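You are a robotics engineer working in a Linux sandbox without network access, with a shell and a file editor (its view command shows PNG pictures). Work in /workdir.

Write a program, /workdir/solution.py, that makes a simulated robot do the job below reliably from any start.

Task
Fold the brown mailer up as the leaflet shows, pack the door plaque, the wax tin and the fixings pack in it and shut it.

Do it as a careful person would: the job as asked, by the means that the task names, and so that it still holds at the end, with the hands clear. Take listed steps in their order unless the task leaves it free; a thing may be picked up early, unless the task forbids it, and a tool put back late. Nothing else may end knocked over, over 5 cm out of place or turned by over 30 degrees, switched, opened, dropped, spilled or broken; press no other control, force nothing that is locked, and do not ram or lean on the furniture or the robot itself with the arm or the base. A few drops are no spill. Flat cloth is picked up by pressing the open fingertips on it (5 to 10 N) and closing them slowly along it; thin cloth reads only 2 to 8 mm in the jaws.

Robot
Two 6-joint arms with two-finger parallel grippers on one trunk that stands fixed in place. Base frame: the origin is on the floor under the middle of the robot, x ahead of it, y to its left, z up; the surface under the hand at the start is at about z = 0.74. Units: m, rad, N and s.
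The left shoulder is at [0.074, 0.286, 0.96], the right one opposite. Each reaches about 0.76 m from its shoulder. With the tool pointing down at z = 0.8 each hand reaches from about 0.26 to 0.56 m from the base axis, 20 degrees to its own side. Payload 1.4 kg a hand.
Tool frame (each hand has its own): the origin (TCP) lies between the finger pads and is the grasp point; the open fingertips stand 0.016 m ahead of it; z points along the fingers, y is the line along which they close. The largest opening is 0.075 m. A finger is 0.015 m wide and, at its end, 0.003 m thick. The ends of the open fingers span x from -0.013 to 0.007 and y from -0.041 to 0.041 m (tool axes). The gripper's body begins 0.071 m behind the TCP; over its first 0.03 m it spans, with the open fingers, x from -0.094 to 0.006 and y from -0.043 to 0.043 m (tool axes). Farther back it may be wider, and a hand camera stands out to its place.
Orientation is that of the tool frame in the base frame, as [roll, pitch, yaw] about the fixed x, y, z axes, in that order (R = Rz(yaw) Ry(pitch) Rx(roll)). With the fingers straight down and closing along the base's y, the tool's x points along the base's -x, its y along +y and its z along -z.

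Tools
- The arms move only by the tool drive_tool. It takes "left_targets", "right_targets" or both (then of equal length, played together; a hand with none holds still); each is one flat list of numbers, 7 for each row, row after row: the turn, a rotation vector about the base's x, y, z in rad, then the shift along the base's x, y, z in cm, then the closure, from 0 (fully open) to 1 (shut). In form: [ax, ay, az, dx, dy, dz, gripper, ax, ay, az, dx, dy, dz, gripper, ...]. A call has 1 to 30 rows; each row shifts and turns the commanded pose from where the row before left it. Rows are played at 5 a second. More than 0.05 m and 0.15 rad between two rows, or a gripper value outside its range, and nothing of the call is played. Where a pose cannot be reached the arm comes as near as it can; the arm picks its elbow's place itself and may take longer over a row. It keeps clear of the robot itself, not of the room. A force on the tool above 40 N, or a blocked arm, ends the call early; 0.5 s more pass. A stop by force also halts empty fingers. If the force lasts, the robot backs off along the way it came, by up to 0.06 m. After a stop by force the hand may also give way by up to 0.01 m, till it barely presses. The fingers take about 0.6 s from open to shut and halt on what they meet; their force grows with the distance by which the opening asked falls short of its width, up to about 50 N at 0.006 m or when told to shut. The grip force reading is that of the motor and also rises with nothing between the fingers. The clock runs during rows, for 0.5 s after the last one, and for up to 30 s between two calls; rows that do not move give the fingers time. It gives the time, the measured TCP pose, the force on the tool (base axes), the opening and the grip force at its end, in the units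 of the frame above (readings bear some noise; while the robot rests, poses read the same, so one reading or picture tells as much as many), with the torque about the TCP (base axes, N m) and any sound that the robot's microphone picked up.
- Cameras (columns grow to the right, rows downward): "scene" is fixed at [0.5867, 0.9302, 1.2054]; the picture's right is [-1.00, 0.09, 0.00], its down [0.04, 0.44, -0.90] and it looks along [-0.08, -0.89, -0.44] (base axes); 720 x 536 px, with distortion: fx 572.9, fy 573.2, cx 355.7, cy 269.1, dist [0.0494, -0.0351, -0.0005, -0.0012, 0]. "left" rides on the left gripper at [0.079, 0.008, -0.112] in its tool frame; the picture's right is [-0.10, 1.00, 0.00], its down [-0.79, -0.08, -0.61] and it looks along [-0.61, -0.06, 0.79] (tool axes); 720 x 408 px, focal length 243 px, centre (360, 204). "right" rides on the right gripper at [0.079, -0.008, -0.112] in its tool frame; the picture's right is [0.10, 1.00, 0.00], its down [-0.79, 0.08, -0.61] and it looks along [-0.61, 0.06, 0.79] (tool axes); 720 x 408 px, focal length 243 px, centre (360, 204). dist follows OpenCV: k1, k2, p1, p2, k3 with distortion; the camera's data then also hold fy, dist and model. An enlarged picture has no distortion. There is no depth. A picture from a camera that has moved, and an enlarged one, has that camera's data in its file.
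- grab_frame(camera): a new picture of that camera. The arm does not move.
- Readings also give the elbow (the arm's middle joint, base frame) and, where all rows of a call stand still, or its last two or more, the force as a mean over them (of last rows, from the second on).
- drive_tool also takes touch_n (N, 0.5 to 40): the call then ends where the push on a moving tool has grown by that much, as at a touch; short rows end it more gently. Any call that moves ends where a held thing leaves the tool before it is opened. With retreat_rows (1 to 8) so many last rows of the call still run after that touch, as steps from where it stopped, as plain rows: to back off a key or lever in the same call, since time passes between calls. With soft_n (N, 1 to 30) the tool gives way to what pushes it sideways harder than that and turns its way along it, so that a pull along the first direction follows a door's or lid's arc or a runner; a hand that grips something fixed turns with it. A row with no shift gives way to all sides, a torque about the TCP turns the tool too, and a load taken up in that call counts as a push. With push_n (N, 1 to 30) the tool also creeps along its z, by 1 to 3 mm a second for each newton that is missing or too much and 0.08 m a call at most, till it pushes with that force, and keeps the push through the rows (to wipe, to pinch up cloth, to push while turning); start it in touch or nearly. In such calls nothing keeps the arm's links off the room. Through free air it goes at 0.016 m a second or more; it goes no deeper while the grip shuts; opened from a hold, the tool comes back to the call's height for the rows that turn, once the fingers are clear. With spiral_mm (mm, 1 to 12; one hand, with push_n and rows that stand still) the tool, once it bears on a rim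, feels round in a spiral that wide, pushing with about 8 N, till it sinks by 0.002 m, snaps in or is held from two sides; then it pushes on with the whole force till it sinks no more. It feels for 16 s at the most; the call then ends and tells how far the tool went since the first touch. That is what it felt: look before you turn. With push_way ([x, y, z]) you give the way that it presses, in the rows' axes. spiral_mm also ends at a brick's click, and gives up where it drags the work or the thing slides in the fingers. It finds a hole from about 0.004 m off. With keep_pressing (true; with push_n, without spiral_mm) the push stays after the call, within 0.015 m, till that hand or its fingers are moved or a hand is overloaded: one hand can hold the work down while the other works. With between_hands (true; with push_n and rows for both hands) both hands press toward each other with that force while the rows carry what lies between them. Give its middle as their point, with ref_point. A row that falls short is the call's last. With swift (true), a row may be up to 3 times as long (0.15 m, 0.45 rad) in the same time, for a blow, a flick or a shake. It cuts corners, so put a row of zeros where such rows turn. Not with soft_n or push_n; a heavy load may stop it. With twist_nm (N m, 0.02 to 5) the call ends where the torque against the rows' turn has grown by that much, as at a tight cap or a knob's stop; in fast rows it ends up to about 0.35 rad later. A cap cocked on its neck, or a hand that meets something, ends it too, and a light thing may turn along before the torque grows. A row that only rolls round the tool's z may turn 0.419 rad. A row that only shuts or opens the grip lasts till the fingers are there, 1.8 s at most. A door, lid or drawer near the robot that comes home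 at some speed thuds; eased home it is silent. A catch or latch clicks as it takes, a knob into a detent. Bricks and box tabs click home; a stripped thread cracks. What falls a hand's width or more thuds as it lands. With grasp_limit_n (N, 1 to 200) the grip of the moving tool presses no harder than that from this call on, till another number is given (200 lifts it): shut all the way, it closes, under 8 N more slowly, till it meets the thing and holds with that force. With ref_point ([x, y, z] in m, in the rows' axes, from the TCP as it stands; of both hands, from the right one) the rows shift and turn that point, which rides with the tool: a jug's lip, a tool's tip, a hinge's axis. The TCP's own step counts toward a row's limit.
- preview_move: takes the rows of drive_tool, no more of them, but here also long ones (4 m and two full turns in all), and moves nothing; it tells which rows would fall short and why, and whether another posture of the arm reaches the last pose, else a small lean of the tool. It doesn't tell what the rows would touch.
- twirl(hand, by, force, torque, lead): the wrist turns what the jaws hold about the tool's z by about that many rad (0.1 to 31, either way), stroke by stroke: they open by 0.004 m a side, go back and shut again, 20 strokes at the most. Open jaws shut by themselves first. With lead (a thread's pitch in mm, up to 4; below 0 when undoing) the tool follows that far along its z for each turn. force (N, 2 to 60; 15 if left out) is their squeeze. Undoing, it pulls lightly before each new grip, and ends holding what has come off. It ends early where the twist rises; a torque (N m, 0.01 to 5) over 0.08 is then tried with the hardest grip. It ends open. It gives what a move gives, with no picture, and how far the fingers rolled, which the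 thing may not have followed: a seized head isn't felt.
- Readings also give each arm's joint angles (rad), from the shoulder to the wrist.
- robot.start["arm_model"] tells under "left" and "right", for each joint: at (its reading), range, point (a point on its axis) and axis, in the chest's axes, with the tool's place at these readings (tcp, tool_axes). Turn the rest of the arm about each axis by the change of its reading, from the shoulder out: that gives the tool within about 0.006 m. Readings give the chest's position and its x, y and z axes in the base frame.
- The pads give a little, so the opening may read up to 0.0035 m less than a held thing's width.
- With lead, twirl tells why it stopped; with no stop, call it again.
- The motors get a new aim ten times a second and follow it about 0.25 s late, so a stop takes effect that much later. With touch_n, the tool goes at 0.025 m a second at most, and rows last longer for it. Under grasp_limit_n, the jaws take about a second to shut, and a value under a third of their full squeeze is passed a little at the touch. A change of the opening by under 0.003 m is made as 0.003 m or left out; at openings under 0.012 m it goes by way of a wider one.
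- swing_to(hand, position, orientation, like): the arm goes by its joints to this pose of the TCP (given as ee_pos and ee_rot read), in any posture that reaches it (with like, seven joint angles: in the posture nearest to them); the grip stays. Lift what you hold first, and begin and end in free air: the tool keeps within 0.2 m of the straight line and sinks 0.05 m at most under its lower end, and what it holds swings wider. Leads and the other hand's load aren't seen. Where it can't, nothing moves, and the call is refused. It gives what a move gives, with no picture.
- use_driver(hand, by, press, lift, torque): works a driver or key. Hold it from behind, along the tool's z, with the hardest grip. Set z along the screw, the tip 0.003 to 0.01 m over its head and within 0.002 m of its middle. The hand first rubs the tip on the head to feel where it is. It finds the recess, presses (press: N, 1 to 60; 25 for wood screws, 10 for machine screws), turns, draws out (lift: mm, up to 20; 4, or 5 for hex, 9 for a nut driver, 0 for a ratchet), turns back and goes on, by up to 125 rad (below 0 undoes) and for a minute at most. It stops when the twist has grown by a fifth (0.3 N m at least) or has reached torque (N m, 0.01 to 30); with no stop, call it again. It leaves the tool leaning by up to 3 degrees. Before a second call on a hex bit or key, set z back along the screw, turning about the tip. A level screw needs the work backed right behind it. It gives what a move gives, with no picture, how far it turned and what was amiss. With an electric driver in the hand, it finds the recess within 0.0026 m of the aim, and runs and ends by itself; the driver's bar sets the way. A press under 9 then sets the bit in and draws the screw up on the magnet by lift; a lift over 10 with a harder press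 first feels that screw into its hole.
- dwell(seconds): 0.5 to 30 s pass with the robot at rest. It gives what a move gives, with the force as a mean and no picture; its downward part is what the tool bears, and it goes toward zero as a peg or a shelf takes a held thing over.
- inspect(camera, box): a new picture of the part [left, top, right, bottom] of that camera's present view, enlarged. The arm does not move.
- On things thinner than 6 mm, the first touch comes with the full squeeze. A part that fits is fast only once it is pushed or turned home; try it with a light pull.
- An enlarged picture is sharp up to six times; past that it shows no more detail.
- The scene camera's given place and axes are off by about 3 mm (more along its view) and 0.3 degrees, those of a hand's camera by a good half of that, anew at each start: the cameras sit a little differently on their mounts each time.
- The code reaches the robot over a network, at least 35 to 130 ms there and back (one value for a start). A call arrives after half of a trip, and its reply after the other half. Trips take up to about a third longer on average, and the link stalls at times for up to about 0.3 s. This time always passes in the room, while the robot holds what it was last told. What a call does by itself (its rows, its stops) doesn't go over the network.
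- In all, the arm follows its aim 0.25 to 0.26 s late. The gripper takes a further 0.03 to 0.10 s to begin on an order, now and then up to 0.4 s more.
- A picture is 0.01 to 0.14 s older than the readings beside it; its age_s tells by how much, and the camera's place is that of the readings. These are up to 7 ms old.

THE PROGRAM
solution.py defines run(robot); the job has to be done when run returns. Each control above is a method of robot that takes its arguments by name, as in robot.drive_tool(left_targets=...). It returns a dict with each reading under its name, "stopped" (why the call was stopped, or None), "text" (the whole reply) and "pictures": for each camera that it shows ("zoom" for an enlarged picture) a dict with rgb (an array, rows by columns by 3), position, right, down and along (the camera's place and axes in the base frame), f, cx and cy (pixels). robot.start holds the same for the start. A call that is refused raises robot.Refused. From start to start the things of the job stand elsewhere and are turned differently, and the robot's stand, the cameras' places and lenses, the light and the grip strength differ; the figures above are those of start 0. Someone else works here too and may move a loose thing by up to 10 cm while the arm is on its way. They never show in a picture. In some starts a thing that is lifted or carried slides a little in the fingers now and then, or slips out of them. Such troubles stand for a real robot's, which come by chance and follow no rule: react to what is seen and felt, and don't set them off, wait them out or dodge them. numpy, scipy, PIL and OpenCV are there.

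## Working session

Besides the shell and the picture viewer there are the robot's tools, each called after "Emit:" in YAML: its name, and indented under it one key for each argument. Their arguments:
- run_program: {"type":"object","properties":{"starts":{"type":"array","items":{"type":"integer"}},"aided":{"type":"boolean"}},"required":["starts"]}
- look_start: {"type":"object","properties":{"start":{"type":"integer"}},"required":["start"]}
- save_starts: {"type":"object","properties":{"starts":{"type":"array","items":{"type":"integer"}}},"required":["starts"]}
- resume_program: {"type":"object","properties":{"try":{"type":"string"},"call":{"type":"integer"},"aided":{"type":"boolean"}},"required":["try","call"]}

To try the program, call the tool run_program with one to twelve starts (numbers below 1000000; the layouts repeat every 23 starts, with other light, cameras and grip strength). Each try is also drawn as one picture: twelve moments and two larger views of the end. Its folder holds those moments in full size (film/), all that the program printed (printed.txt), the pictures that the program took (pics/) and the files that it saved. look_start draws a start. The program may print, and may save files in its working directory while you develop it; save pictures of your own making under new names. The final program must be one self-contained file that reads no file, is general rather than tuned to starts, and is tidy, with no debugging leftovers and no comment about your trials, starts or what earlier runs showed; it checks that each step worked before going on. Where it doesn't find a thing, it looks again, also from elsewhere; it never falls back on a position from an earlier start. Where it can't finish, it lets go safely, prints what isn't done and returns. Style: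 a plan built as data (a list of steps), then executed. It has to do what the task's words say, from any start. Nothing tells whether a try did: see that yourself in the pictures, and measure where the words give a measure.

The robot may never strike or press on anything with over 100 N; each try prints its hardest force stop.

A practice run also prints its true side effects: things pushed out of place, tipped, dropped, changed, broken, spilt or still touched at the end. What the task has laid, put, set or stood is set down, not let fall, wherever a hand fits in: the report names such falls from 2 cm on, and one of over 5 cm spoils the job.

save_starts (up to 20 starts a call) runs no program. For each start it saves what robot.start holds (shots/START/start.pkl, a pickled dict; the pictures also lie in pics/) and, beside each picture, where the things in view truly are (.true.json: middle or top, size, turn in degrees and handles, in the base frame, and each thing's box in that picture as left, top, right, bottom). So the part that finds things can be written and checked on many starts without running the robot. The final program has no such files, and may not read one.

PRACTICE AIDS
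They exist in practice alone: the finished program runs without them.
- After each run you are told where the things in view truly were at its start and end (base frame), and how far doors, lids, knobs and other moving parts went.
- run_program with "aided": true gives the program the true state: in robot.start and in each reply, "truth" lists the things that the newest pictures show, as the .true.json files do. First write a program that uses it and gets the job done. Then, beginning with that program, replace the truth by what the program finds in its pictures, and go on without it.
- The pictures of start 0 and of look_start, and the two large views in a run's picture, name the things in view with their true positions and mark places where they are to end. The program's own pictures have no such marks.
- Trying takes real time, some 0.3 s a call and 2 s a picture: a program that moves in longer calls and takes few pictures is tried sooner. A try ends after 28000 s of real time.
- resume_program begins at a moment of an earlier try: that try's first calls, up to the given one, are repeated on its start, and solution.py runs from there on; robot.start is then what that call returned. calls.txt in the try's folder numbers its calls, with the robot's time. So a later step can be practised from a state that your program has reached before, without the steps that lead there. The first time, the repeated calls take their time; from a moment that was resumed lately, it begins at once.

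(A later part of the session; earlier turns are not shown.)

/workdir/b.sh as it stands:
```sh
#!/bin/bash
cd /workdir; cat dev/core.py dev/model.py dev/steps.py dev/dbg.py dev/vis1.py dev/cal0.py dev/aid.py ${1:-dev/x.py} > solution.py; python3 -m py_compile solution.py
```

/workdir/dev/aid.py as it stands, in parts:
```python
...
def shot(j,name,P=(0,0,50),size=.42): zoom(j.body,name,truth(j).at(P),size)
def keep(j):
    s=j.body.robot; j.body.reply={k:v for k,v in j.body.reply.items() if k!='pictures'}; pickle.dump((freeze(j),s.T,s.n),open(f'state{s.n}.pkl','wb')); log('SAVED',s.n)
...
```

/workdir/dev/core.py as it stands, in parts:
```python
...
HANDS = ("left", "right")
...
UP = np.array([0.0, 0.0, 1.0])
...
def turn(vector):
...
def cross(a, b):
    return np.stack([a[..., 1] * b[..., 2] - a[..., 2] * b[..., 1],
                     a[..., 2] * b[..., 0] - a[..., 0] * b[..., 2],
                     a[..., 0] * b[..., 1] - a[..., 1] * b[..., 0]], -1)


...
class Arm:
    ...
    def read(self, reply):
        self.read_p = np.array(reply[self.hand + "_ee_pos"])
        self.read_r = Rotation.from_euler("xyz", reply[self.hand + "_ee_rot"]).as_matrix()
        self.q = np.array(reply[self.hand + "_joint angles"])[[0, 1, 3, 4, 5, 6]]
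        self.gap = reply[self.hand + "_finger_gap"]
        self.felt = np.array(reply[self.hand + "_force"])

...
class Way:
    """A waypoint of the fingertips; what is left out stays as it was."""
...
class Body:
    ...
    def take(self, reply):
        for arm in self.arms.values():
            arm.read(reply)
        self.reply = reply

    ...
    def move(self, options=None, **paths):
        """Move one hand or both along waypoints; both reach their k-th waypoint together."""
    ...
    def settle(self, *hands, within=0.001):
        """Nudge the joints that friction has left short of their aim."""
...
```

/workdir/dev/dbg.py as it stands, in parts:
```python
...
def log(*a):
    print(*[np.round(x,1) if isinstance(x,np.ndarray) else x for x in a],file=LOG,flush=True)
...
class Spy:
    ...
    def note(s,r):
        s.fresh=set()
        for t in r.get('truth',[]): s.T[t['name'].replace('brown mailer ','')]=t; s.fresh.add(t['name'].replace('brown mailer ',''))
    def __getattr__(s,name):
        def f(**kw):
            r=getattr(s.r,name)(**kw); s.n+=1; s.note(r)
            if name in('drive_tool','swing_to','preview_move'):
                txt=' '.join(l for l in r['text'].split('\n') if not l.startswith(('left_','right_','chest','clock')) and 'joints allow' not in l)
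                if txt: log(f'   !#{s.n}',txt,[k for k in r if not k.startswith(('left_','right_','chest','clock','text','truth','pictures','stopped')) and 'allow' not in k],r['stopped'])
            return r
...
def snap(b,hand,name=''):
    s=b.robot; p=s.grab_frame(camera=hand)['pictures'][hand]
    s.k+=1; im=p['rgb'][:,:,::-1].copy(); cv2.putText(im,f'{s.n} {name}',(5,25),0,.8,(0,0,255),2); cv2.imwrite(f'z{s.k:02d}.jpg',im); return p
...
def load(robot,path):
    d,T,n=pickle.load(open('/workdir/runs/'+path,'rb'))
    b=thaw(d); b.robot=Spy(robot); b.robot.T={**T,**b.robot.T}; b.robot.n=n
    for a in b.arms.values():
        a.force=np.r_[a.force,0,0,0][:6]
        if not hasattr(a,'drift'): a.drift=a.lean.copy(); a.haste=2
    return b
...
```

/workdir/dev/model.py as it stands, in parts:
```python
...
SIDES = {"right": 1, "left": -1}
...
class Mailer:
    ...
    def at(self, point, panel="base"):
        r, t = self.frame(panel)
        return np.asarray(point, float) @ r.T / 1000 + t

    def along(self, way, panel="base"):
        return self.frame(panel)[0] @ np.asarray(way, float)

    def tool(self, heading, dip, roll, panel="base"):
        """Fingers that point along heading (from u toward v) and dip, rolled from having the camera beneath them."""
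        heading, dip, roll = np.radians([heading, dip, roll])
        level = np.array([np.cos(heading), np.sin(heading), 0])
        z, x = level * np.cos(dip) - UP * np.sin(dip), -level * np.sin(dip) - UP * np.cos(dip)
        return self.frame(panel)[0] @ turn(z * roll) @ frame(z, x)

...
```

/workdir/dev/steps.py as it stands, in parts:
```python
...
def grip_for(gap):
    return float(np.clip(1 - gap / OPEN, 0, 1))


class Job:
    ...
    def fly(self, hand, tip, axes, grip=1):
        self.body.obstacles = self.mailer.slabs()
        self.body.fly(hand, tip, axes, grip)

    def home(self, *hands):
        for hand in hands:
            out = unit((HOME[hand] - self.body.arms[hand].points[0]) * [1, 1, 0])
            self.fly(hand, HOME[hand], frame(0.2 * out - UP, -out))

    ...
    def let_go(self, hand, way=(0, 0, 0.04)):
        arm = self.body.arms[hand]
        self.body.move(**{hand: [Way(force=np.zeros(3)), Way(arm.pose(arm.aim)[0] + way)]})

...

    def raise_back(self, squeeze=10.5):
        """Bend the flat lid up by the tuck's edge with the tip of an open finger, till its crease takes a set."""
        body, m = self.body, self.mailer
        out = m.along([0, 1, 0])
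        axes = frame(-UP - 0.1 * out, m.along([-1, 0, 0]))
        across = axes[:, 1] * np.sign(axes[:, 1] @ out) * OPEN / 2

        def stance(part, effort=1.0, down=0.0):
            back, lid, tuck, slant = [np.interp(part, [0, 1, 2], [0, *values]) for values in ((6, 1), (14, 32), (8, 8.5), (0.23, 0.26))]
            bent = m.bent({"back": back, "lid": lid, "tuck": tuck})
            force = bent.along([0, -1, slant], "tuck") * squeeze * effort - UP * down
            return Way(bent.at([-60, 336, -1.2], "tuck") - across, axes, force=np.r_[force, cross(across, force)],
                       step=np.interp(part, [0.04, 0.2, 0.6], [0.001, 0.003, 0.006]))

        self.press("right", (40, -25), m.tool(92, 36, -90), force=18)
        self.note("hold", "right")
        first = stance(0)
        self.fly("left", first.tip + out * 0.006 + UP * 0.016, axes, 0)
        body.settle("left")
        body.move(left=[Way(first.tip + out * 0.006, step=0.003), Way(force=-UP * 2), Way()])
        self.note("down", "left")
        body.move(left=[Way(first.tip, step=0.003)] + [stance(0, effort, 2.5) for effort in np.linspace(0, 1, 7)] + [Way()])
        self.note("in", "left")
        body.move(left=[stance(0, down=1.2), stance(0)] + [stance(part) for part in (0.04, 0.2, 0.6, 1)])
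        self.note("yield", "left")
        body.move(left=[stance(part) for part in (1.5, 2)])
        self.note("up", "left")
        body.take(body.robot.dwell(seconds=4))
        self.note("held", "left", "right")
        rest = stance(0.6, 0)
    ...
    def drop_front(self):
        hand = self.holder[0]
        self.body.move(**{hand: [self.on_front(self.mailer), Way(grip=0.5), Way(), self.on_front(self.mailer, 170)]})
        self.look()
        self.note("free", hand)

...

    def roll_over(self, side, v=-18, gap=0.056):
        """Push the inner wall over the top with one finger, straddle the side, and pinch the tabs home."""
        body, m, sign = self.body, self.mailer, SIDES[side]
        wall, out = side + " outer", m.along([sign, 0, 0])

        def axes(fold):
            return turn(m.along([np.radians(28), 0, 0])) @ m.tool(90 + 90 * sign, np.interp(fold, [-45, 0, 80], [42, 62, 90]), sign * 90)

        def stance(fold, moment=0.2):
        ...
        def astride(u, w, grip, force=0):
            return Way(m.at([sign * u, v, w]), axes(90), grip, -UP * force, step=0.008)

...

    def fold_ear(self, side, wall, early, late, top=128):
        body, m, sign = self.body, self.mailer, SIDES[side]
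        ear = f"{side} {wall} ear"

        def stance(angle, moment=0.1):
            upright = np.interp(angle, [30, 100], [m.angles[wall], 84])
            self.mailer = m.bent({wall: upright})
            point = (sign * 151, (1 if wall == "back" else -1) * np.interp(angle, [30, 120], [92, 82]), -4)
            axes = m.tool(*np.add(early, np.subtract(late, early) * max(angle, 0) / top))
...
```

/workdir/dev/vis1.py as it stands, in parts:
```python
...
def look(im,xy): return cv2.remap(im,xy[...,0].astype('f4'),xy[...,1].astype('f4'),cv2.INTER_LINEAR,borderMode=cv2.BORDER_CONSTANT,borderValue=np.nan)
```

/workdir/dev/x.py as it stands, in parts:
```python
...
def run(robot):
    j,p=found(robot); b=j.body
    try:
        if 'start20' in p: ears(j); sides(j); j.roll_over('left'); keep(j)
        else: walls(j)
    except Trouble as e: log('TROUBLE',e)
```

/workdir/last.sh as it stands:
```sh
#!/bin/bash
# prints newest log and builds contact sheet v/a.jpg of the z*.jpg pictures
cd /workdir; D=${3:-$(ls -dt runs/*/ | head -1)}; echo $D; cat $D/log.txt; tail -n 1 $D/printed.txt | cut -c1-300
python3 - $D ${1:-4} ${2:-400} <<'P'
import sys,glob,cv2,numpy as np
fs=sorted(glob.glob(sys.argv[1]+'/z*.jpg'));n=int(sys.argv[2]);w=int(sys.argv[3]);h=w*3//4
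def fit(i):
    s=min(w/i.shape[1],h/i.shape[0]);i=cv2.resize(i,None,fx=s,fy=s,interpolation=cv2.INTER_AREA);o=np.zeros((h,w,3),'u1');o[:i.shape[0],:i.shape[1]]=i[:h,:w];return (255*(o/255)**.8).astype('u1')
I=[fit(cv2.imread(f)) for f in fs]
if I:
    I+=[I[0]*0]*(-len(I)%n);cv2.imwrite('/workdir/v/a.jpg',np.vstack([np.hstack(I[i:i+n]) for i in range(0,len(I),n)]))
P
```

```bash
cd /workdir
python3 - <<'E'
s=open('dev/steps.py').read()
s=s.replace('''            force = bent.along([0, -1, slant], "tuck") * squeeze * effort - UP * down''','''            force = bent.along([0, -1, slant], "tuck") * np.interp(part, [0.2, 1], [7, 10.5]) * effort - UP * down''')
s=s.replace("def raise_back(self, squeeze=10.5):","def raise_back(self):")
s=s.replace("first.tip + out * 0.006","first.tip + out * 0.011")
s=s.replace("for effort in np.linspace(0, 1, 7)]","for effort in np.linspace(0, 1, 5)]")
a=s.index('    def roll_over'); b=s.index('    def fold_ear')
s=s[:a]+'''    def astride(self, side, u, w, grip=None, force=0, dip=90, v=-18):
        m, sign = self.mailer, SIDES[side]
        axes = turn(m.along([np.radians(28), 0, 0])) @ m.tool(90 + 90 * sign, dip, sign * 90)
        return Way(m.at([sign * u, v, w]), axes, grip, -UP * force, step=0.009)

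    def roll_over(self, side, gap=0.056):
        """Push the inner wall over the top with one finger, straddle the side, and pinch it shut."""
        body, m, sign = self.body, self.mailer, SIDES[side]
        wall, panel, out = side + " outer", side + " inner", m.along([sign, 0, 0])

        def stance(fold, moment=0.2):
            bent = m.bent({wall: min(90 + fold, 90), side + " top": max(fold, 0)})
            axes = self.astride(side, 0, 0, dip=np.interp(fold, [-45, 0, 80], [42, 62, 90])).axes
            across = axes[:, 1] * np.sign(axes[:, 1] @ out) * gap / 2
            force = bent.along(UP, panel) * moment / np.interp(fold, [0, 10], [0.124, 0.051])
            return Way(bent.at([sign * 232, -18, -4], panel) + across, axes, force=np.r_[force, cross(-across, force)], step=0.01)

        start = m.angles[wall] - 90
        first = stance(start - 8, 0)
        self.fly(side, first.tip + out * 0.045, first.axes, grip_for(gap))
        body.move(**{side: [first] + [stance(fold) for fold in np.linspace(start + 5, 0, 4)]})
        self.note("upright", side)
        body.move(**{side: [stance(fold) for fold in (10, 25, 40, 55, 70, 82)]})
        self.note("82", side)
        body.move(**{side: [self.astride(side, *way) for way in ((87, 70, None, 3), (86, 50, None, 3), (85, 26, None, 2), (95, 24, grip_for(0.032)))]},
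                  options={"grasp_limit_n": 200})
        self.note("32", side)
        body.move(**{side: [self.astride(side, 105, 24, 1)]})
        body.take(body.robot.dwell(seconds=4))
        self.note("shut", side)

    def seat_tabs(self, side):
        body = self.body
        body.move(**{side: [Way(grip=grip_for(0.03)), Way(), Way()]})
        self.note("opened", side)
        self.look()
        body.move(**{side: [self.astride(side, 105, 88, v=-25), Way(grip=grip_for(0.004)), Way(), Way()]})
        body.settle(side, within=0.002)
        self.note("above", side)
        for force in (5, 12, 20):
            body.move(**{side: [self.astride(side, 105, 74, force=force, v=-22), Way()]})
            self.note("press", side)
        shot(self, "press", size=0.4)
        self.let_go(side)
        self.look()
        self.note("free", side)

'''+s[b:]
open('dev/steps.py','w').write(s)
s=open('dev/x.py').read()
s=s[:s.index("        if 'start20'")]+'''        j.seat_tabs('left'); keep(j); snap(b,'right')
    except Trouble as e: log('TROUBLE',e)
'''
open('dev/x.py','w').write(s)
E
./b.sh
```

```text
(no output)
```

Emit:
resume_program:
  try: "059_start20"
  call: 291
  aided: true

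```text
start 20: the program ran to its end; ended at 608 s after 11 calls; force stops 0; side effects: mailer front is still touched; picture: runs/061_start20/film.png
truly, at the start (base frame, m): brown mailer middle [0.36, 0.133, 0.741], turned -57.0 degrees; door plaque middle [0.31, -0.181, 0.765], turned -156.0 degrees; brown mailer inside top [0.363, 0.135, 0.743], turned -57.0 degrees; wax tin middle [0.338, -0.256, 0.765], turned -159.0 degrees; fixings pack middle [0.367, -0.33, 0.765], turned -164.0 degrees; order board middle [0.338, -0.256, 0.748], turned -159.0 degrees; brown mailer front wall middle [0.273, 0.077, 0.741], turned to 0.0 degrees (shut 90.0, open 0.0); brown mailer right front ear middle [0.348, -0.036, 0.741], turned to -0.0 degrees (shut 90.0, open 0.0); brown mailer left front ear middle [0.201, 0.19, 0.741], turned to -0.0 degrees (shut 90.0, open 0.0); brown mailer right outer wall middle [0.439, 0.011, 0.741], turned to 0.0 degrees (shut 90.0, open 0.0); brown mailer right inner wall middle [0.482, -0.055, 0.741], turned to 0.0 degrees (shut 90.0, open 0.0); brown mailer right wall top middle [0.461, -0.022, 0.741], turned to 0.0 degrees (shut 90.0, open 0.0); brown mailer left outer wall middle [0.28, 0.254, 0.741], turned to 0.0 degrees (shut 90.0, open 0.0); brown mailer back wall middle [0.446, 0.189, 0.741], turned to -0.0 degrees (shut 90.0, open 0.0); brown mailer left wall top middle [0.258, 0.288, 0.741], turned to 0.0 degrees (shut 90.0, open 0.0); brown mailer right back ear middle [0.519, 0.075, 0.741], turned to 0.0 degrees (shut 90.0, open 0.0)
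truly, at the end (base frame, m): brown mailer middle [0.391, 0.148, 0.741], turned -90.0 degrees; door plaque middle [0.31, -0.181, 0.765], turned -156.0 degrees; brown mailer inside top [0.395, 0.148, 0.743], turned -90.0 degrees; fixings pack middle [0.367, -0.33, 0.765], turned -164.0 degrees; brown mailer left wall top middle [0.391, 0.253, 0.816], turned to 69.4 degrees (shut 90.0, open 0.0); brown mailer front wall middle [0.322, 0.148, 0.778], turned to 85.8 degrees (shut 90.0, open 0.0); brown mailer right front ear middle [0.352, 0.038, 0.779], turned to 80.5 degrees (shut 90.0, open 0.0); brown mailer left front ear middle [0.352, 0.253, 0.779], turned to 89.6 degrees (shut 90.0, open 0.0); brown mailer left inner wall middle [0.391, 0.249, 0.781], turned to 109.3 degrees (shut 90.0, open 0.0); brown mailer left outer wall middle [0.391, 0.256, 0.778], turned to 89.9 degrees (shut 90.0, open 0.0); brown mailer left lid wing middle [0.467, 0.273, 0.88], turned to 0.0 degrees (shut 90.0, open 0.0); brown mailer left back ear middle [0.43, 0.253, 0.779], turned to 89.6 degrees (shut 90.0, open 0.0); brown mailer right outer wall middle [0.391, 0.01, 0.764], turned to 37.0 degrees (shut 90.0, open 0.0); brown mailer right back ear middle [0.431, 0.038, 0.779], turned to 79.7 degrees (shut 90.0, open 0.0); brown mailer right wall top middle [0.391, -0.021, 0.788], turned to 1.1 degrees (shut 90.0, open 0.0); brown mailer lid middle [0.467, 0.148, 0.879], turned to 1.9 degrees (shut 90.0, open 0.0)
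truly, parts that move: brown mailer front wall turns from 90 (shut) to 0 (open) degrees: 0 at the start, 0 to 87.3 on the way, 85.8 at the end; brown mailer right front ear turns from 90 (shut) to 0 (open) degrees: -0 at the start, -0 to 131.7 on the way, 80.5 at the end; brown mailer left front ear turns from 90 (shut) to 0 (open) degrees: -0 at the start, -0 to 146.4 on the way, 89.6 at the end; brown mailer right outer wall turns from 90 (shut) to 0 (open) degrees: 0 at the start, 0 to 82.6 on the way, 37 at the end; brown mailer right inner wall turns from 90 (shut) to 0 (open) degrees: 0 at the start, 0 to 7.4 on the way, 1.1 at the end; brown mailer right wall top turns from 90 (shut) to 0 (open) degrees: 0 at the start, 0 to 1.1 on the way, 1.1 at the end; brown mailer left outer wall turns from 90 (shut) to 0 (open) degrees: 0 at the start, 0 to 90.3 on the way, 89.9 at the end; brown mailer back wall turns from 90 (shut) to 0 (open) degrees: -0 at the start, -0 to 89.5 on the way, 85.2 at the end
```

```bash
cd /workdir; ./last.sh 2 600
```

```text
runs/061_start20/
FROM 059_start20/state291.pkl
#292 t596 opened L[-105,-19,25] e[1,0,1] F[0,1,0] gap30.5/0N | front=86 back=85 RFE=81 RBE=80 RO=37 RI=1 LFE=90 LBE=90 LO=90 LT=69 LI=110 | 391,148,-90.0  
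#296 t602 above L[-104,-24,89] e[1,1,1] F[0,0,1] gap4.9/0N | front=86 back=85 lid=2 RFE=81 RBE=80 RO=37 LFE=90 LBE=90 LO=90 LT=69 LI=109 | 391,148,-90.0  
#297 t603 press L[-105,-31,76] e[0,-8,2] F[-1,-5,16] gap4.9/0N | front=86 back=85 RFE=80 RBE=80 RO=37 RI=1 LFE=90 LBE=90 LO=90 LT=69 LI=109 | 391,148,-90.0  
#298 t604 press L[-105,-32,75] e[0,-10,1] F[0,-4,20] gap4.9/0N | front=86 back=85 RFE=80 RBE=80 RO=37 RI=1 LFE=90 LBE=90 LO=90 LT=69 LI=109 | 391,148,-90.0  
#299 t606 press L[-107,-37,70] e[-2,-15,-4] F[-1,-3,25] gap3.5/0N | front=86 back=85 RFE=80 RBE=80 RO=37 RI=1 LFE=90 LBE=90 LO=90 LT=70 LI=109 | 391,148,-90.0  
#301 t608 free L[-105,-20,113] e[0,2,-1] F[0,0,-1] gap3.5/0N | front=86 lid=2 RFE=80 RBE=80 RO=37 RT=1 LFE=90 LBE=90 LO=90 LT=69 LI=109 | 391,148,-90.0  
SAVED 301
```

View /workdir/v/a.jpg

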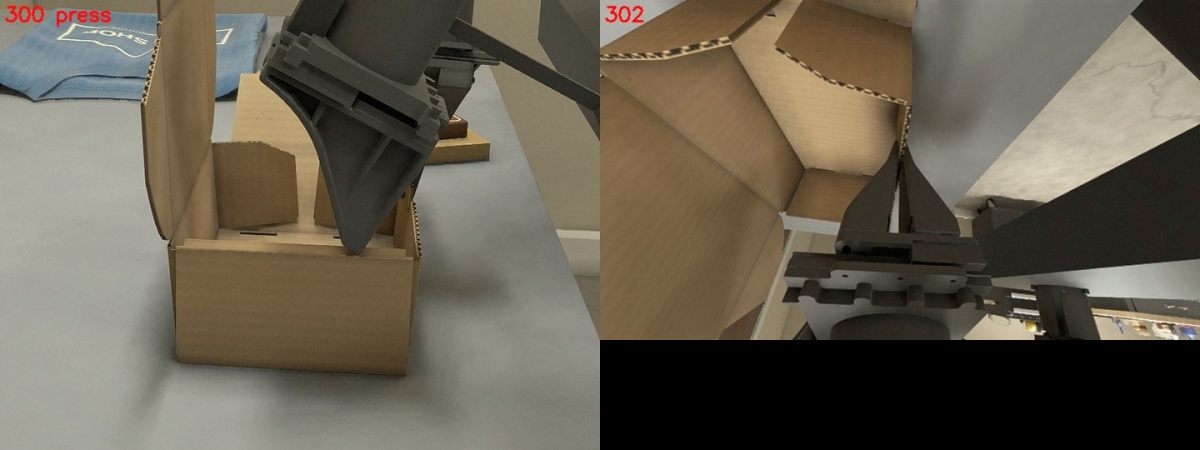

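```bash
cd /workdir && cat runs/061_start20/printed.txt | cut -c1-600 | head; python3 - <<'E'
import pickle
d,T,n=pickle.load(open('runs/061_start20/state301.pkl','rb'))
for k in T:
    if 'left' in k and ('inner' in k or 'top' in k or 'outer' in k): print(k,T[k])
print(T['brown mailer']); print(T.get('inside'))
E
```

```text
left outer wall {'name': 'brown mailer left outer wall', 'centre': [0.391, 0.256, 0.778], 'moves': 'turns', 'axis': [1.0, 0.0, 0.0], 'pivot': [0.391, 0.256, 0.742], 'now': 89.9, 'shut_open': [90.0, 0.0]}
left wall top {'name': 'brown mailer left wall top', 'centre': [0.391, 0.253, 0.816], 'moves': 'turns', 'axis': [1.0, 0.0, 0.0], 'pivot': [0.391, 0.256, 0.815], 'now': 69.4, 'shut_open': [90.0, 0.0]}
left inner wall {'name': 'brown mailer left inner wall', 'centre': [0.391, 0.249, 0.781], 'handles': [[0.391, 0.248, 0.753]], 'moves': 'turns', 'axis': [1.0, 0.0, 0.0], 'pivot': [0.391, 0.25, 0.817], 'now': 109.3, 'shut_open': [90.0, 0.0]}
{'name': 'brown mailer', 'centre': [0.391, 0.148, 0.741], 'size': [0.216, 0.133, 0.003], 'yaw': -90.0, 'tilt': 0, 'foot_top_z': [0.74, 0.743]}
{'name': 'brown mailer inside', 'top': [0.395, 0.148, 0.743], 'size': [0.172, 0.106], 'yaw': -90.0}
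```

```bash
cd /workdir && python3 - <<'E'
s=open('dev/dbg.py').read()
s=s.replace("if name in('drive_tool','swing_to','preview_move'):","if name in('drive_tool','swing_to','preview_move','dwell'):")
open('dev/dbg.py','w').write(s)
s=open('dev/x.py').read()
s=s[:s.index("        j.seat_tabs")]+'''        for u in(101,97):
            b.move(left=[j.astride('left',u,88,v=-25)]); b.settle('left',within=.002)
            for f in(5,18): b.move(left=[j.astride('left',u,76,force=f,v=-22),Way()]); j.note(f'press{u}','left')
            shot(j,'p',(-100,0,70),.25); j.let_go('left',(0,0,.012)); j.note('off','left')
        b.move(left=[j.astride('left',105,90,grip_for(.03)),Way(),j.astride('left',105,30),Way(grip=1)]); j.note('held','left')
        j.drop_front(); j.roll_over('right'); keep(j); shot(j,'end')
    except Trouble as e: log('TROUBLE',e)
'''
open('dev/x.py','w').write(s)
E
./b.sh
```

```text
(no output)
```

Emit:
resume_program:
  try: "061_start20"
  call: 301
  aided: true

```text
start 20: the program ran to its end; ended at 650 s after 23 calls; force stops 0; side effects: mailer right side is still touched; mailer right inner is still touched; mailer left side is still touched; mailer left inner is still touched; picture: runs/062_start20/film.png
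truly, at the start (base frame, m): brown mailer middle [0.36, 0.133, 0.741], turned -57.0 degrees; door plaque middle [0.31, -0.181, 0.765], turned -156.0 degrees; brown mailer inside top [0.363, 0.135, 0.743], turned -57.0 degrees; wax tin middle [0.338, -0.256, 0.765], turned -159.0 degrees; fixings pack middle [0.367, -0.33, 0.765], turned -164.0 degrees; order board middle [0.338, -0.256, 0.748], turned -159.0 degrees; brown mailer front wall middle [0.273, 0.077, 0.741], turned to 0.0 degrees (shut 90.0, open 0.0); brown mailer right front ear middle [0.348, -0.036, 0.741], turned to -0.0 degrees (shut 90.0, open 0.0); brown mailer left front ear middle [0.201, 0.19, 0.741], turned to -0.0 degrees (shut 90.0, open 0.0); brown mailer right outer wall middle [0.439, 0.011, 0.741], turned to 0.0 degrees (shut 90.0, open 0.0); brown mailer right inner wall middle [0.482, -0.055, 0.741], turned to 0.0 degrees (shut 90.0, open 0.0); brown mailer right wall top middle [0.461, -0.022, 0.741], turned to 0.0 degrees (shut 90.0, open 0.0); brown mailer left outer wall middle [0.28, 0.254, 0.741], turned to 0.0 degrees (shut 90.0, open 0.0); brown mailer back wall middle [0.446, 0.189, 0.741], turned to -0.0 degrees (shut 90.0, open 0.0); brown mailer left wall top middle [0.258, 0.288, 0.741], turned to 0.0 degrees (shut 90.0, open 0.0); brown mailer right back ear middle [0.519, 0.075, 0.741], turned to 0.0 degrees (shut 90.0, open 0.0)
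truly, at the end (base frame, m): brown mailer middle [0.392, 0.15, 0.742], turned -90.0 degrees; door plaque middle [0.31, -0.181, 0.765], turned -156.0 degrees; brown mailer left front ear middle [0.353, 0.254, 0.779], turned to 89.7 degrees (shut 90.0, open 0.0); brown mailer right front ear middle [0.354, 0.044, 0.779], turned to 89.6 degrees (shut 90.0, open 0.0); brown mailer right inner wall middle [0.393, 0.048, 0.781], turned to 110.0 degrees (shut 90.0, open 0.0); brown mailer right outer wall middle [0.393, 0.041, 0.778], turned to 89.9 degrees (shut 90.0, open 0.0); brown mailer left inner wall middle [0.392, 0.252, 0.781], turned to 112.4 degrees (shut 90.0, open 0.0); brown mailer left outer wall middle [0.392, 0.258, 0.778], turned to 90.0 degrees (shut 90.0, open 0.0); brown mailer right wall top middle [0.393, 0.045, 0.816], turned to 70.1 degrees (shut 90.0, open 0.0); brown mailer left wall top middle [0.392, 0.255, 0.816], turned to 67.6 degrees (shut 90.0, open 0.0); brown mailer right back ear middle [0.432, 0.045, 0.779], turned to 89.6 degrees (shut 90.0, open 0.0); brown mailer left back ear middle [0.431, 0.255, 0.779], turned to 89.7 degrees (shut 90.0, open 0.0); brown mailer front wall middle [0.323, 0.149, 0.778], turned to 85.7 degrees (shut 90.0, open 0.0); brown mailer right lid wing middle [0.468, 0.026, 0.88], turned to 0.0 degrees (shut 90.0, open 0.0); brown mailer back wall middle [0.462, 0.15, 0.778], turned to 85.7 degrees (shut 90.0, open 0.0); brown mailer left lid wing middle [0.466, 0.275, 0.88], turned to 0.0 degrees (shut 90.0, open 0.0)
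truly, parts that move: brown mailer front wall turns from 90 (shut) to 0 (open) degrees: 0 at the start, 0 to 86 on the way, 85.7 at the end; brown mailer right front ear turns from 90 (shut) to 0 (open) degrees: -0 at the start, -0 to 89.7 on the way, 89.6 at the end; brown mailer left front ear turns from 90 (shut) to 0 (open) degrees: -0 at the start, -0 to 89.7 on the way, 89.7 at the end; brown mailer right outer wall turns from 90 (shut) to 0 (open) degrees: 0 at the start, 0 to 90.1 on the way, 89.9 at the end; brown mailer right inner wall turns from 90 (shut) to 0 (open) degrees: 0 at the start, 0 to 110.3 on the way, 110 at the end; brown mailer right wall top turns from 90 (shut) to 0 (open) degrees: 0 at the start, 0 to 97.2 on the way, 70.1 at the end; brown mailer left outer wall turns from 90 (shut) to 0 (open) degrees: 0 at the start, 0 to 90 on the way, 90 at the end; brown mailer back wall turns from 90 (shut) to 0 (open) degrees: -0 at the start, -0 to 85.7 on the way, 85.7 at the end
```

```bash
cd /workdir; ./last.sh 3 500
```

```text
runs/062_start20/
FROM 061_start20/state301.pkl
#304 t612 press101 L[-104,-30,77] e[-3,-8,1] F[1,-4,12] gap3.5/0N | front=86 back=85 RFE=80 RBE=80 RO=37 RT=1 LFE=90 LBE=90 LO=90 LT=70 LI=109 | 391,148,-90.0  
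#305 t613 press101 L[-102,-33,74] e[-1,-11,-2] F[-1,-1,21] gap3.5/0N | front=86 back=85 RFE=80 RBE=80 RO=37 RT=1 LFE=90 LBE=90 LO=90 LT=69 LI=109 | 391,148,-90.0  
#307 t614 off L[-101,-19,86] e[0,3,-2] F[0,0,0] gap3.5/0N | front=86 lid=2 RFE=80 RBE=80 RO=37 RT=1 LFE=90 LBE=90 LO=90 LT=70 LI=109 | 391,148,-90.0  
#311 t618 press97 L[-98,-31,76] e[-1,-9,0] F[-1,-3,14] gap3.8/0N | front=86 back=85 RFE=80 RBE=80 RO=37 RT=1 LFE=90 LBE=90 LO=90 LT=70 LI=109 | 391,148,-90.0  
#312 t619 press97 L[-97,-35,72] e[0,-13,-4] F[-1,-2,23] gap3.5/0N | front=86 back=85 RFE=80 RBE=80 RO=37 RT=1 LFE=90 LBE=90 LO=90 LT=70 LI=109 | 391,148,-90.0  
#314 t621 off L[-97,-24,86] e[0,-2,-2] F[0,0,0] gap3.5/0N | front=86 lid=2 RFE=80 RBE=80 RO=37 RT=1 LFE=90 LBE=90 LO=90 LT=69 LI=109 | 391,148,-90.0  
#315 t624 held L[-105,-21,28] e[0,-3,-2] F[-1,-1,2] gap8.4/58N | front=86 back=85 RFE=80 RBE=80 RO=37 RT=1 LFE=90 LBE=90 LO=90 LT=68 LI=112 | 391,148,-90.0  
#316 t627 free R[46,-73,101] e[1,1,-3] F[0,1,0] gap37.8/0N | front=86 back=85 RFE=80 RBE=80 RO=37 RT=1 LFE=90 LBE=90 LO=90 LT=68 LI=112 | 391,148,-90.0  
#319 t639 upright R[131,-13,115] e[-5,-1,3] F[1,-2,0] gap55.6/0N | front=86 RFE=90 RBE=90 RO=89 RT=4 RI=3 LFE=90 LBE=90 LO=90 LT=68 LI=112 | 391,148,-90.0  
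#320 t642 82 R[83,-22,77] e[-3,-4,-7] F[1,0,2] gap55.6/0N | front=86 RFE=89 RBE=89 RO=89 RT=82 RI=12 LFE=90 LBE=90 LO=90 LT=68 LI=112 | 391,148,-90.0  
#321 t644 32 R[95,-17,26] e[-1,1,2] F[-2,1,0] gap32.1/1N | front=86 back=86 RFE=90 RBE=90 RO=90 RT=97 RI=59 LFE=90 LBE=90 LO=90 LT=68 LI=112 | 391,149,-89.7  
#323 t650 shut R[104,-18,28] e[-3,2,4] F[-2,2,0] gap8.4/57N | front=86 RFE=90 RBE=90 RO=90 RT=70 RI=110 LFE=90 LBE=90 LO=90 LT=68 LI=112 | 392,150,-89.7  
SAVED 323
```

View /workdir/v/a.jpg

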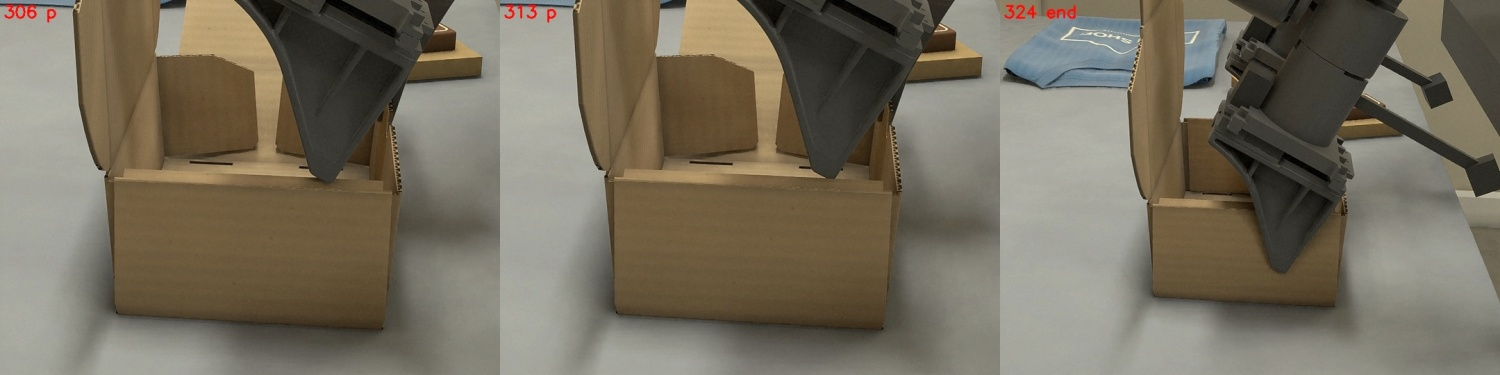

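```bash
cd /workdir && python3 - <<'E'
s=open('dev/x.py').read()
s=s[:s.index("        for u in(101")]+'''        log(b.reply['text'][-400:], list(b.reply))
        b.move(**{h:[Way(grip=grip_for(.03)),Way(),Way(),j.astride(h,105,110,v=-55)] for h in HANDS}); j.note('off','left','right')
        j.look(); j.home('left'); j.home('right'); j.look(); keep(j)
        shot(j,'tabs',(100,0,10),.17); shot(j,'box',(0,0,100),.45)
        m=j.mailer; j.fly('right',m.at([40,-10,30]),m.tool(0,80,180)); snap(b,'right')
        r=b.robot.inspect(camera='right',box=[200,0,520,180]); cv2.imwrite('z09.jpg',r['pictures']['zoom']['rgb'][:,:,::-1])
    except Trouble as e: log('TROUBLE',e)
'''
open('dev/x.py','w').write(s)
E
./b.sh
```

```text
(no output)
```

Emit:
resume_program:
  try: "062_start20"
  call: 323
  aided: true

```text
start 20: the program ran to its end; ended at 668 s after 11 calls; force stops 0; side effects: mailer left side is still touched; mailer left inner is still touched; picture: runs/063_start20/film.png
truly, at the start (base frame, m): brown mailer middle [0.36, 0.133, 0.741], turned -57.0 degrees; door plaque middle [0.31, -0.181, 0.765], turned -156.0 degrees; brown mailer inside top [0.363, 0.135, 0.743], turned -57.0 degrees; wax tin middle [0.338, -0.256, 0.765], turned -159.0 degrees; fixings pack middle [0.367, -0.33, 0.765], turned -164.0 degrees; order board middle [0.338, -0.256, 0.748], turned -159.0 degrees; brown mailer front wall middle [0.273, 0.077, 0.741], turned to 0.0 degrees (shut 90.0, open 0.0); brown mailer right front ear middle [0.348, -0.036, 0.741], turned to -0.0 degrees (shut 90.0, open 0.0); brown mailer left front ear middle [0.201, 0.19, 0.741], turned to -0.0 degrees (shut 90.0, open 0.0); brown mailer right outer wall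 middle [0.439, 0.011, 0.741], turned to 0.0 degrees (shut 90.0, open 0.0); brown mailer right inner wall middle [0.482, -0.055, 0.741], turned to 0.0 degrees (shut 90.0, open 0.0); brown mailer right wall top middle [0.461, -0.022, 0.741], turned to 0.0 degrees (shut 90.0, open 0.0); brown mailer left outer wall middle [0.28, 0.254, 0.741], turned to 0.0 degrees (shut 90.0, open 0.0); brown mailer back wall middle [0.446, 0.189, 0.741], turned to -0.0 degrees (shut 90.0, open 0.0); brown mailer left wall top middle [0.258, 0.288, 0.741], turned to 0.0 degrees (shut 90.0, open 0.0); brown mailer right back ear middle [0.519, 0.075, 0.741], turned to 0.0 degrees (shut 90.0, open 0.0)
truly, at the end (base frame, m): brown mailer middle [0.35, 0.411, 0.914], turned -50.0 degrees; brown mailer inside top [0.353, 0.414, 0.913], turned -50.0 degrees; brown mailer left front ear middle [0.28, 0.489, 0.971], turned to 89.8 degrees (shut 90.0, open 0.0); brown mailer left inner wall middle [0.306, 0.507, 0.945], turned to 115.7 degrees (shut 90.0, open 0.0); brown mailer left outer wall middle [0.3, 0.51, 0.942], turned to 90.2 degrees (shut 90.0, open 0.0); brown mailer left wall top middle [0.322, 0.524, 0.97], turned to 64.2 degrees (shut 90.0, open 0.0); brown mailer left back ear middle [0.325, 0.527, 0.916], turned to 89.8 degrees (shut 90.0, open 0.0); brown mailer front wall middle [0.329, 0.393, 0.989], turned to 83.7 degrees (shut 90.0, open 0.0); brown mailer left lid wing middle [0.388, 0.604, 0.962], turned to 0.0 degrees (shut 90.0, open 0.0); brown mailer back wall middle [0.408, 0.46, 0.894], turned to 84.5 degrees (shut 90.0, open 0.0); brown mailer lid middle [0.467, 0.508, 0.96], turned to -0.7 degrees (shut 90.0, open 0.0); brown mailer right front ear middle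 [0.418, 0.322, 0.97], turned to 76.4 degrees (shut 90.0, open 0.0); brown mailer right outer wall middle [0.443, 0.301, 0.915], turned to 4.3 degrees (shut 90.0, open 0.0); brown mailer right back ear middle [0.465, 0.359, 0.913], turned to 74.2 degrees (shut 90.0, open 0.0); brown mailer right wall top middle [0.471, 0.274, 0.919], turned to 50.5 degrees (shut 90.0, open 0.0); brown mailer tuck flap middle [0.524, 0.554, 1.025], turned to 0.7 degrees (shut 90.0, open 0.0)
truly, parts that move: brown mailer front wall turns from 90 (shut) to 0 (open) degrees: 0 at the start, 0 to 85.8 on the way, 83.7 at the end; brown mailer right front ear turns from 90 (shut) to 0 (open) degrees: -0 at the start, -0 to 89.7 on the way, 76.4 at the end; brown mailer left front ear turns from 90 (shut) to 0 (open) degrees: -0 at the start, -0 to 89.8 on the way, 89.8 at the end; brown mailer right outer wall turns from 90 (shut) to 0 (open) degrees: 0 at the start, 0 to 90.1 on the way, 4.3 at the end; brown mailer right inner wall turns from 90 (shut) to 0 (open) degrees: 0 at the start, 0 to 110.3 on the way, 109.5 at the end; brown mailer right wall top turns from 90 (shut) to 0 (open) degrees: 0 at the start, 0 to 97.2 on the way, 50.5 at the end; brown mailer left outer wall turns from 90 (shut) to 0 (open) degrees: 0 at the start, 0 to 90.2 on the way, 90.2 at the end; brown mailer back wall turns from 90 (shut) to 0 (open) degrees: -0 at the start, -0 to 85.7 on the way, 84.5 at the end
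```

```bash
cd /workdir; ./last.sh 2 720
```

```text
runs/063_start20/
FROM 062_start20/state323.pkl
5, 0.7847]
right_ee_rot: [3.107, 0.48, 3.087]
right_force: [1.7, 2.4, 0.0]
right_mean force: [1.32, 2.4, 0.56]
right_torque: [-0.42, 0.12, -0.09]
right_finger_gap: 0.0084
right_grasp_force: 57.2
right_joint angles: [0.906, 0.731, 0.0, 1.637, 0.452, 1.936, 0.892]
right_elbow: [0.1811, -0.145, 1.1559]
chest position: [0.0, 0.0001, 0.96]
chest axes: [[1.0, 0.0, 0.0], [0.0, 1.0, 0.0], [0.0, 0.0, 1.0]] ['stopped', 'text', 'clock', 'left_ee_pos', 'left_ee_rot', 'left_force', 'left_mean force', 'left_torque', 'left_finger_gap', 'left_grasp_force', 'left_joint angles', 'left_elbow', 'right_ee_pos', 'right_ee_rot', 'right_force', 'right_mean force', 'right_torque', 'right_finger_gap', 'right_grasp_force', 'right_joint angles', 'right_elbow', 'chest position', 'chest axes', 'truth']
#324 t654 off L[-87,-6,108] e[-2,-2,-2] F[0,0,-1] gap29.7/1N R[124,-9,107] e[-1,0,-3] F[1,0,-2] gap30.5/0N | front=86 RFE=90 RBE=90 RO=90 RT=69 RI=110 LFE=89 LBE=89 LO=88 LT=66 LI=86 | 342,168,-88.7 tilt24 
SAVED 328
```

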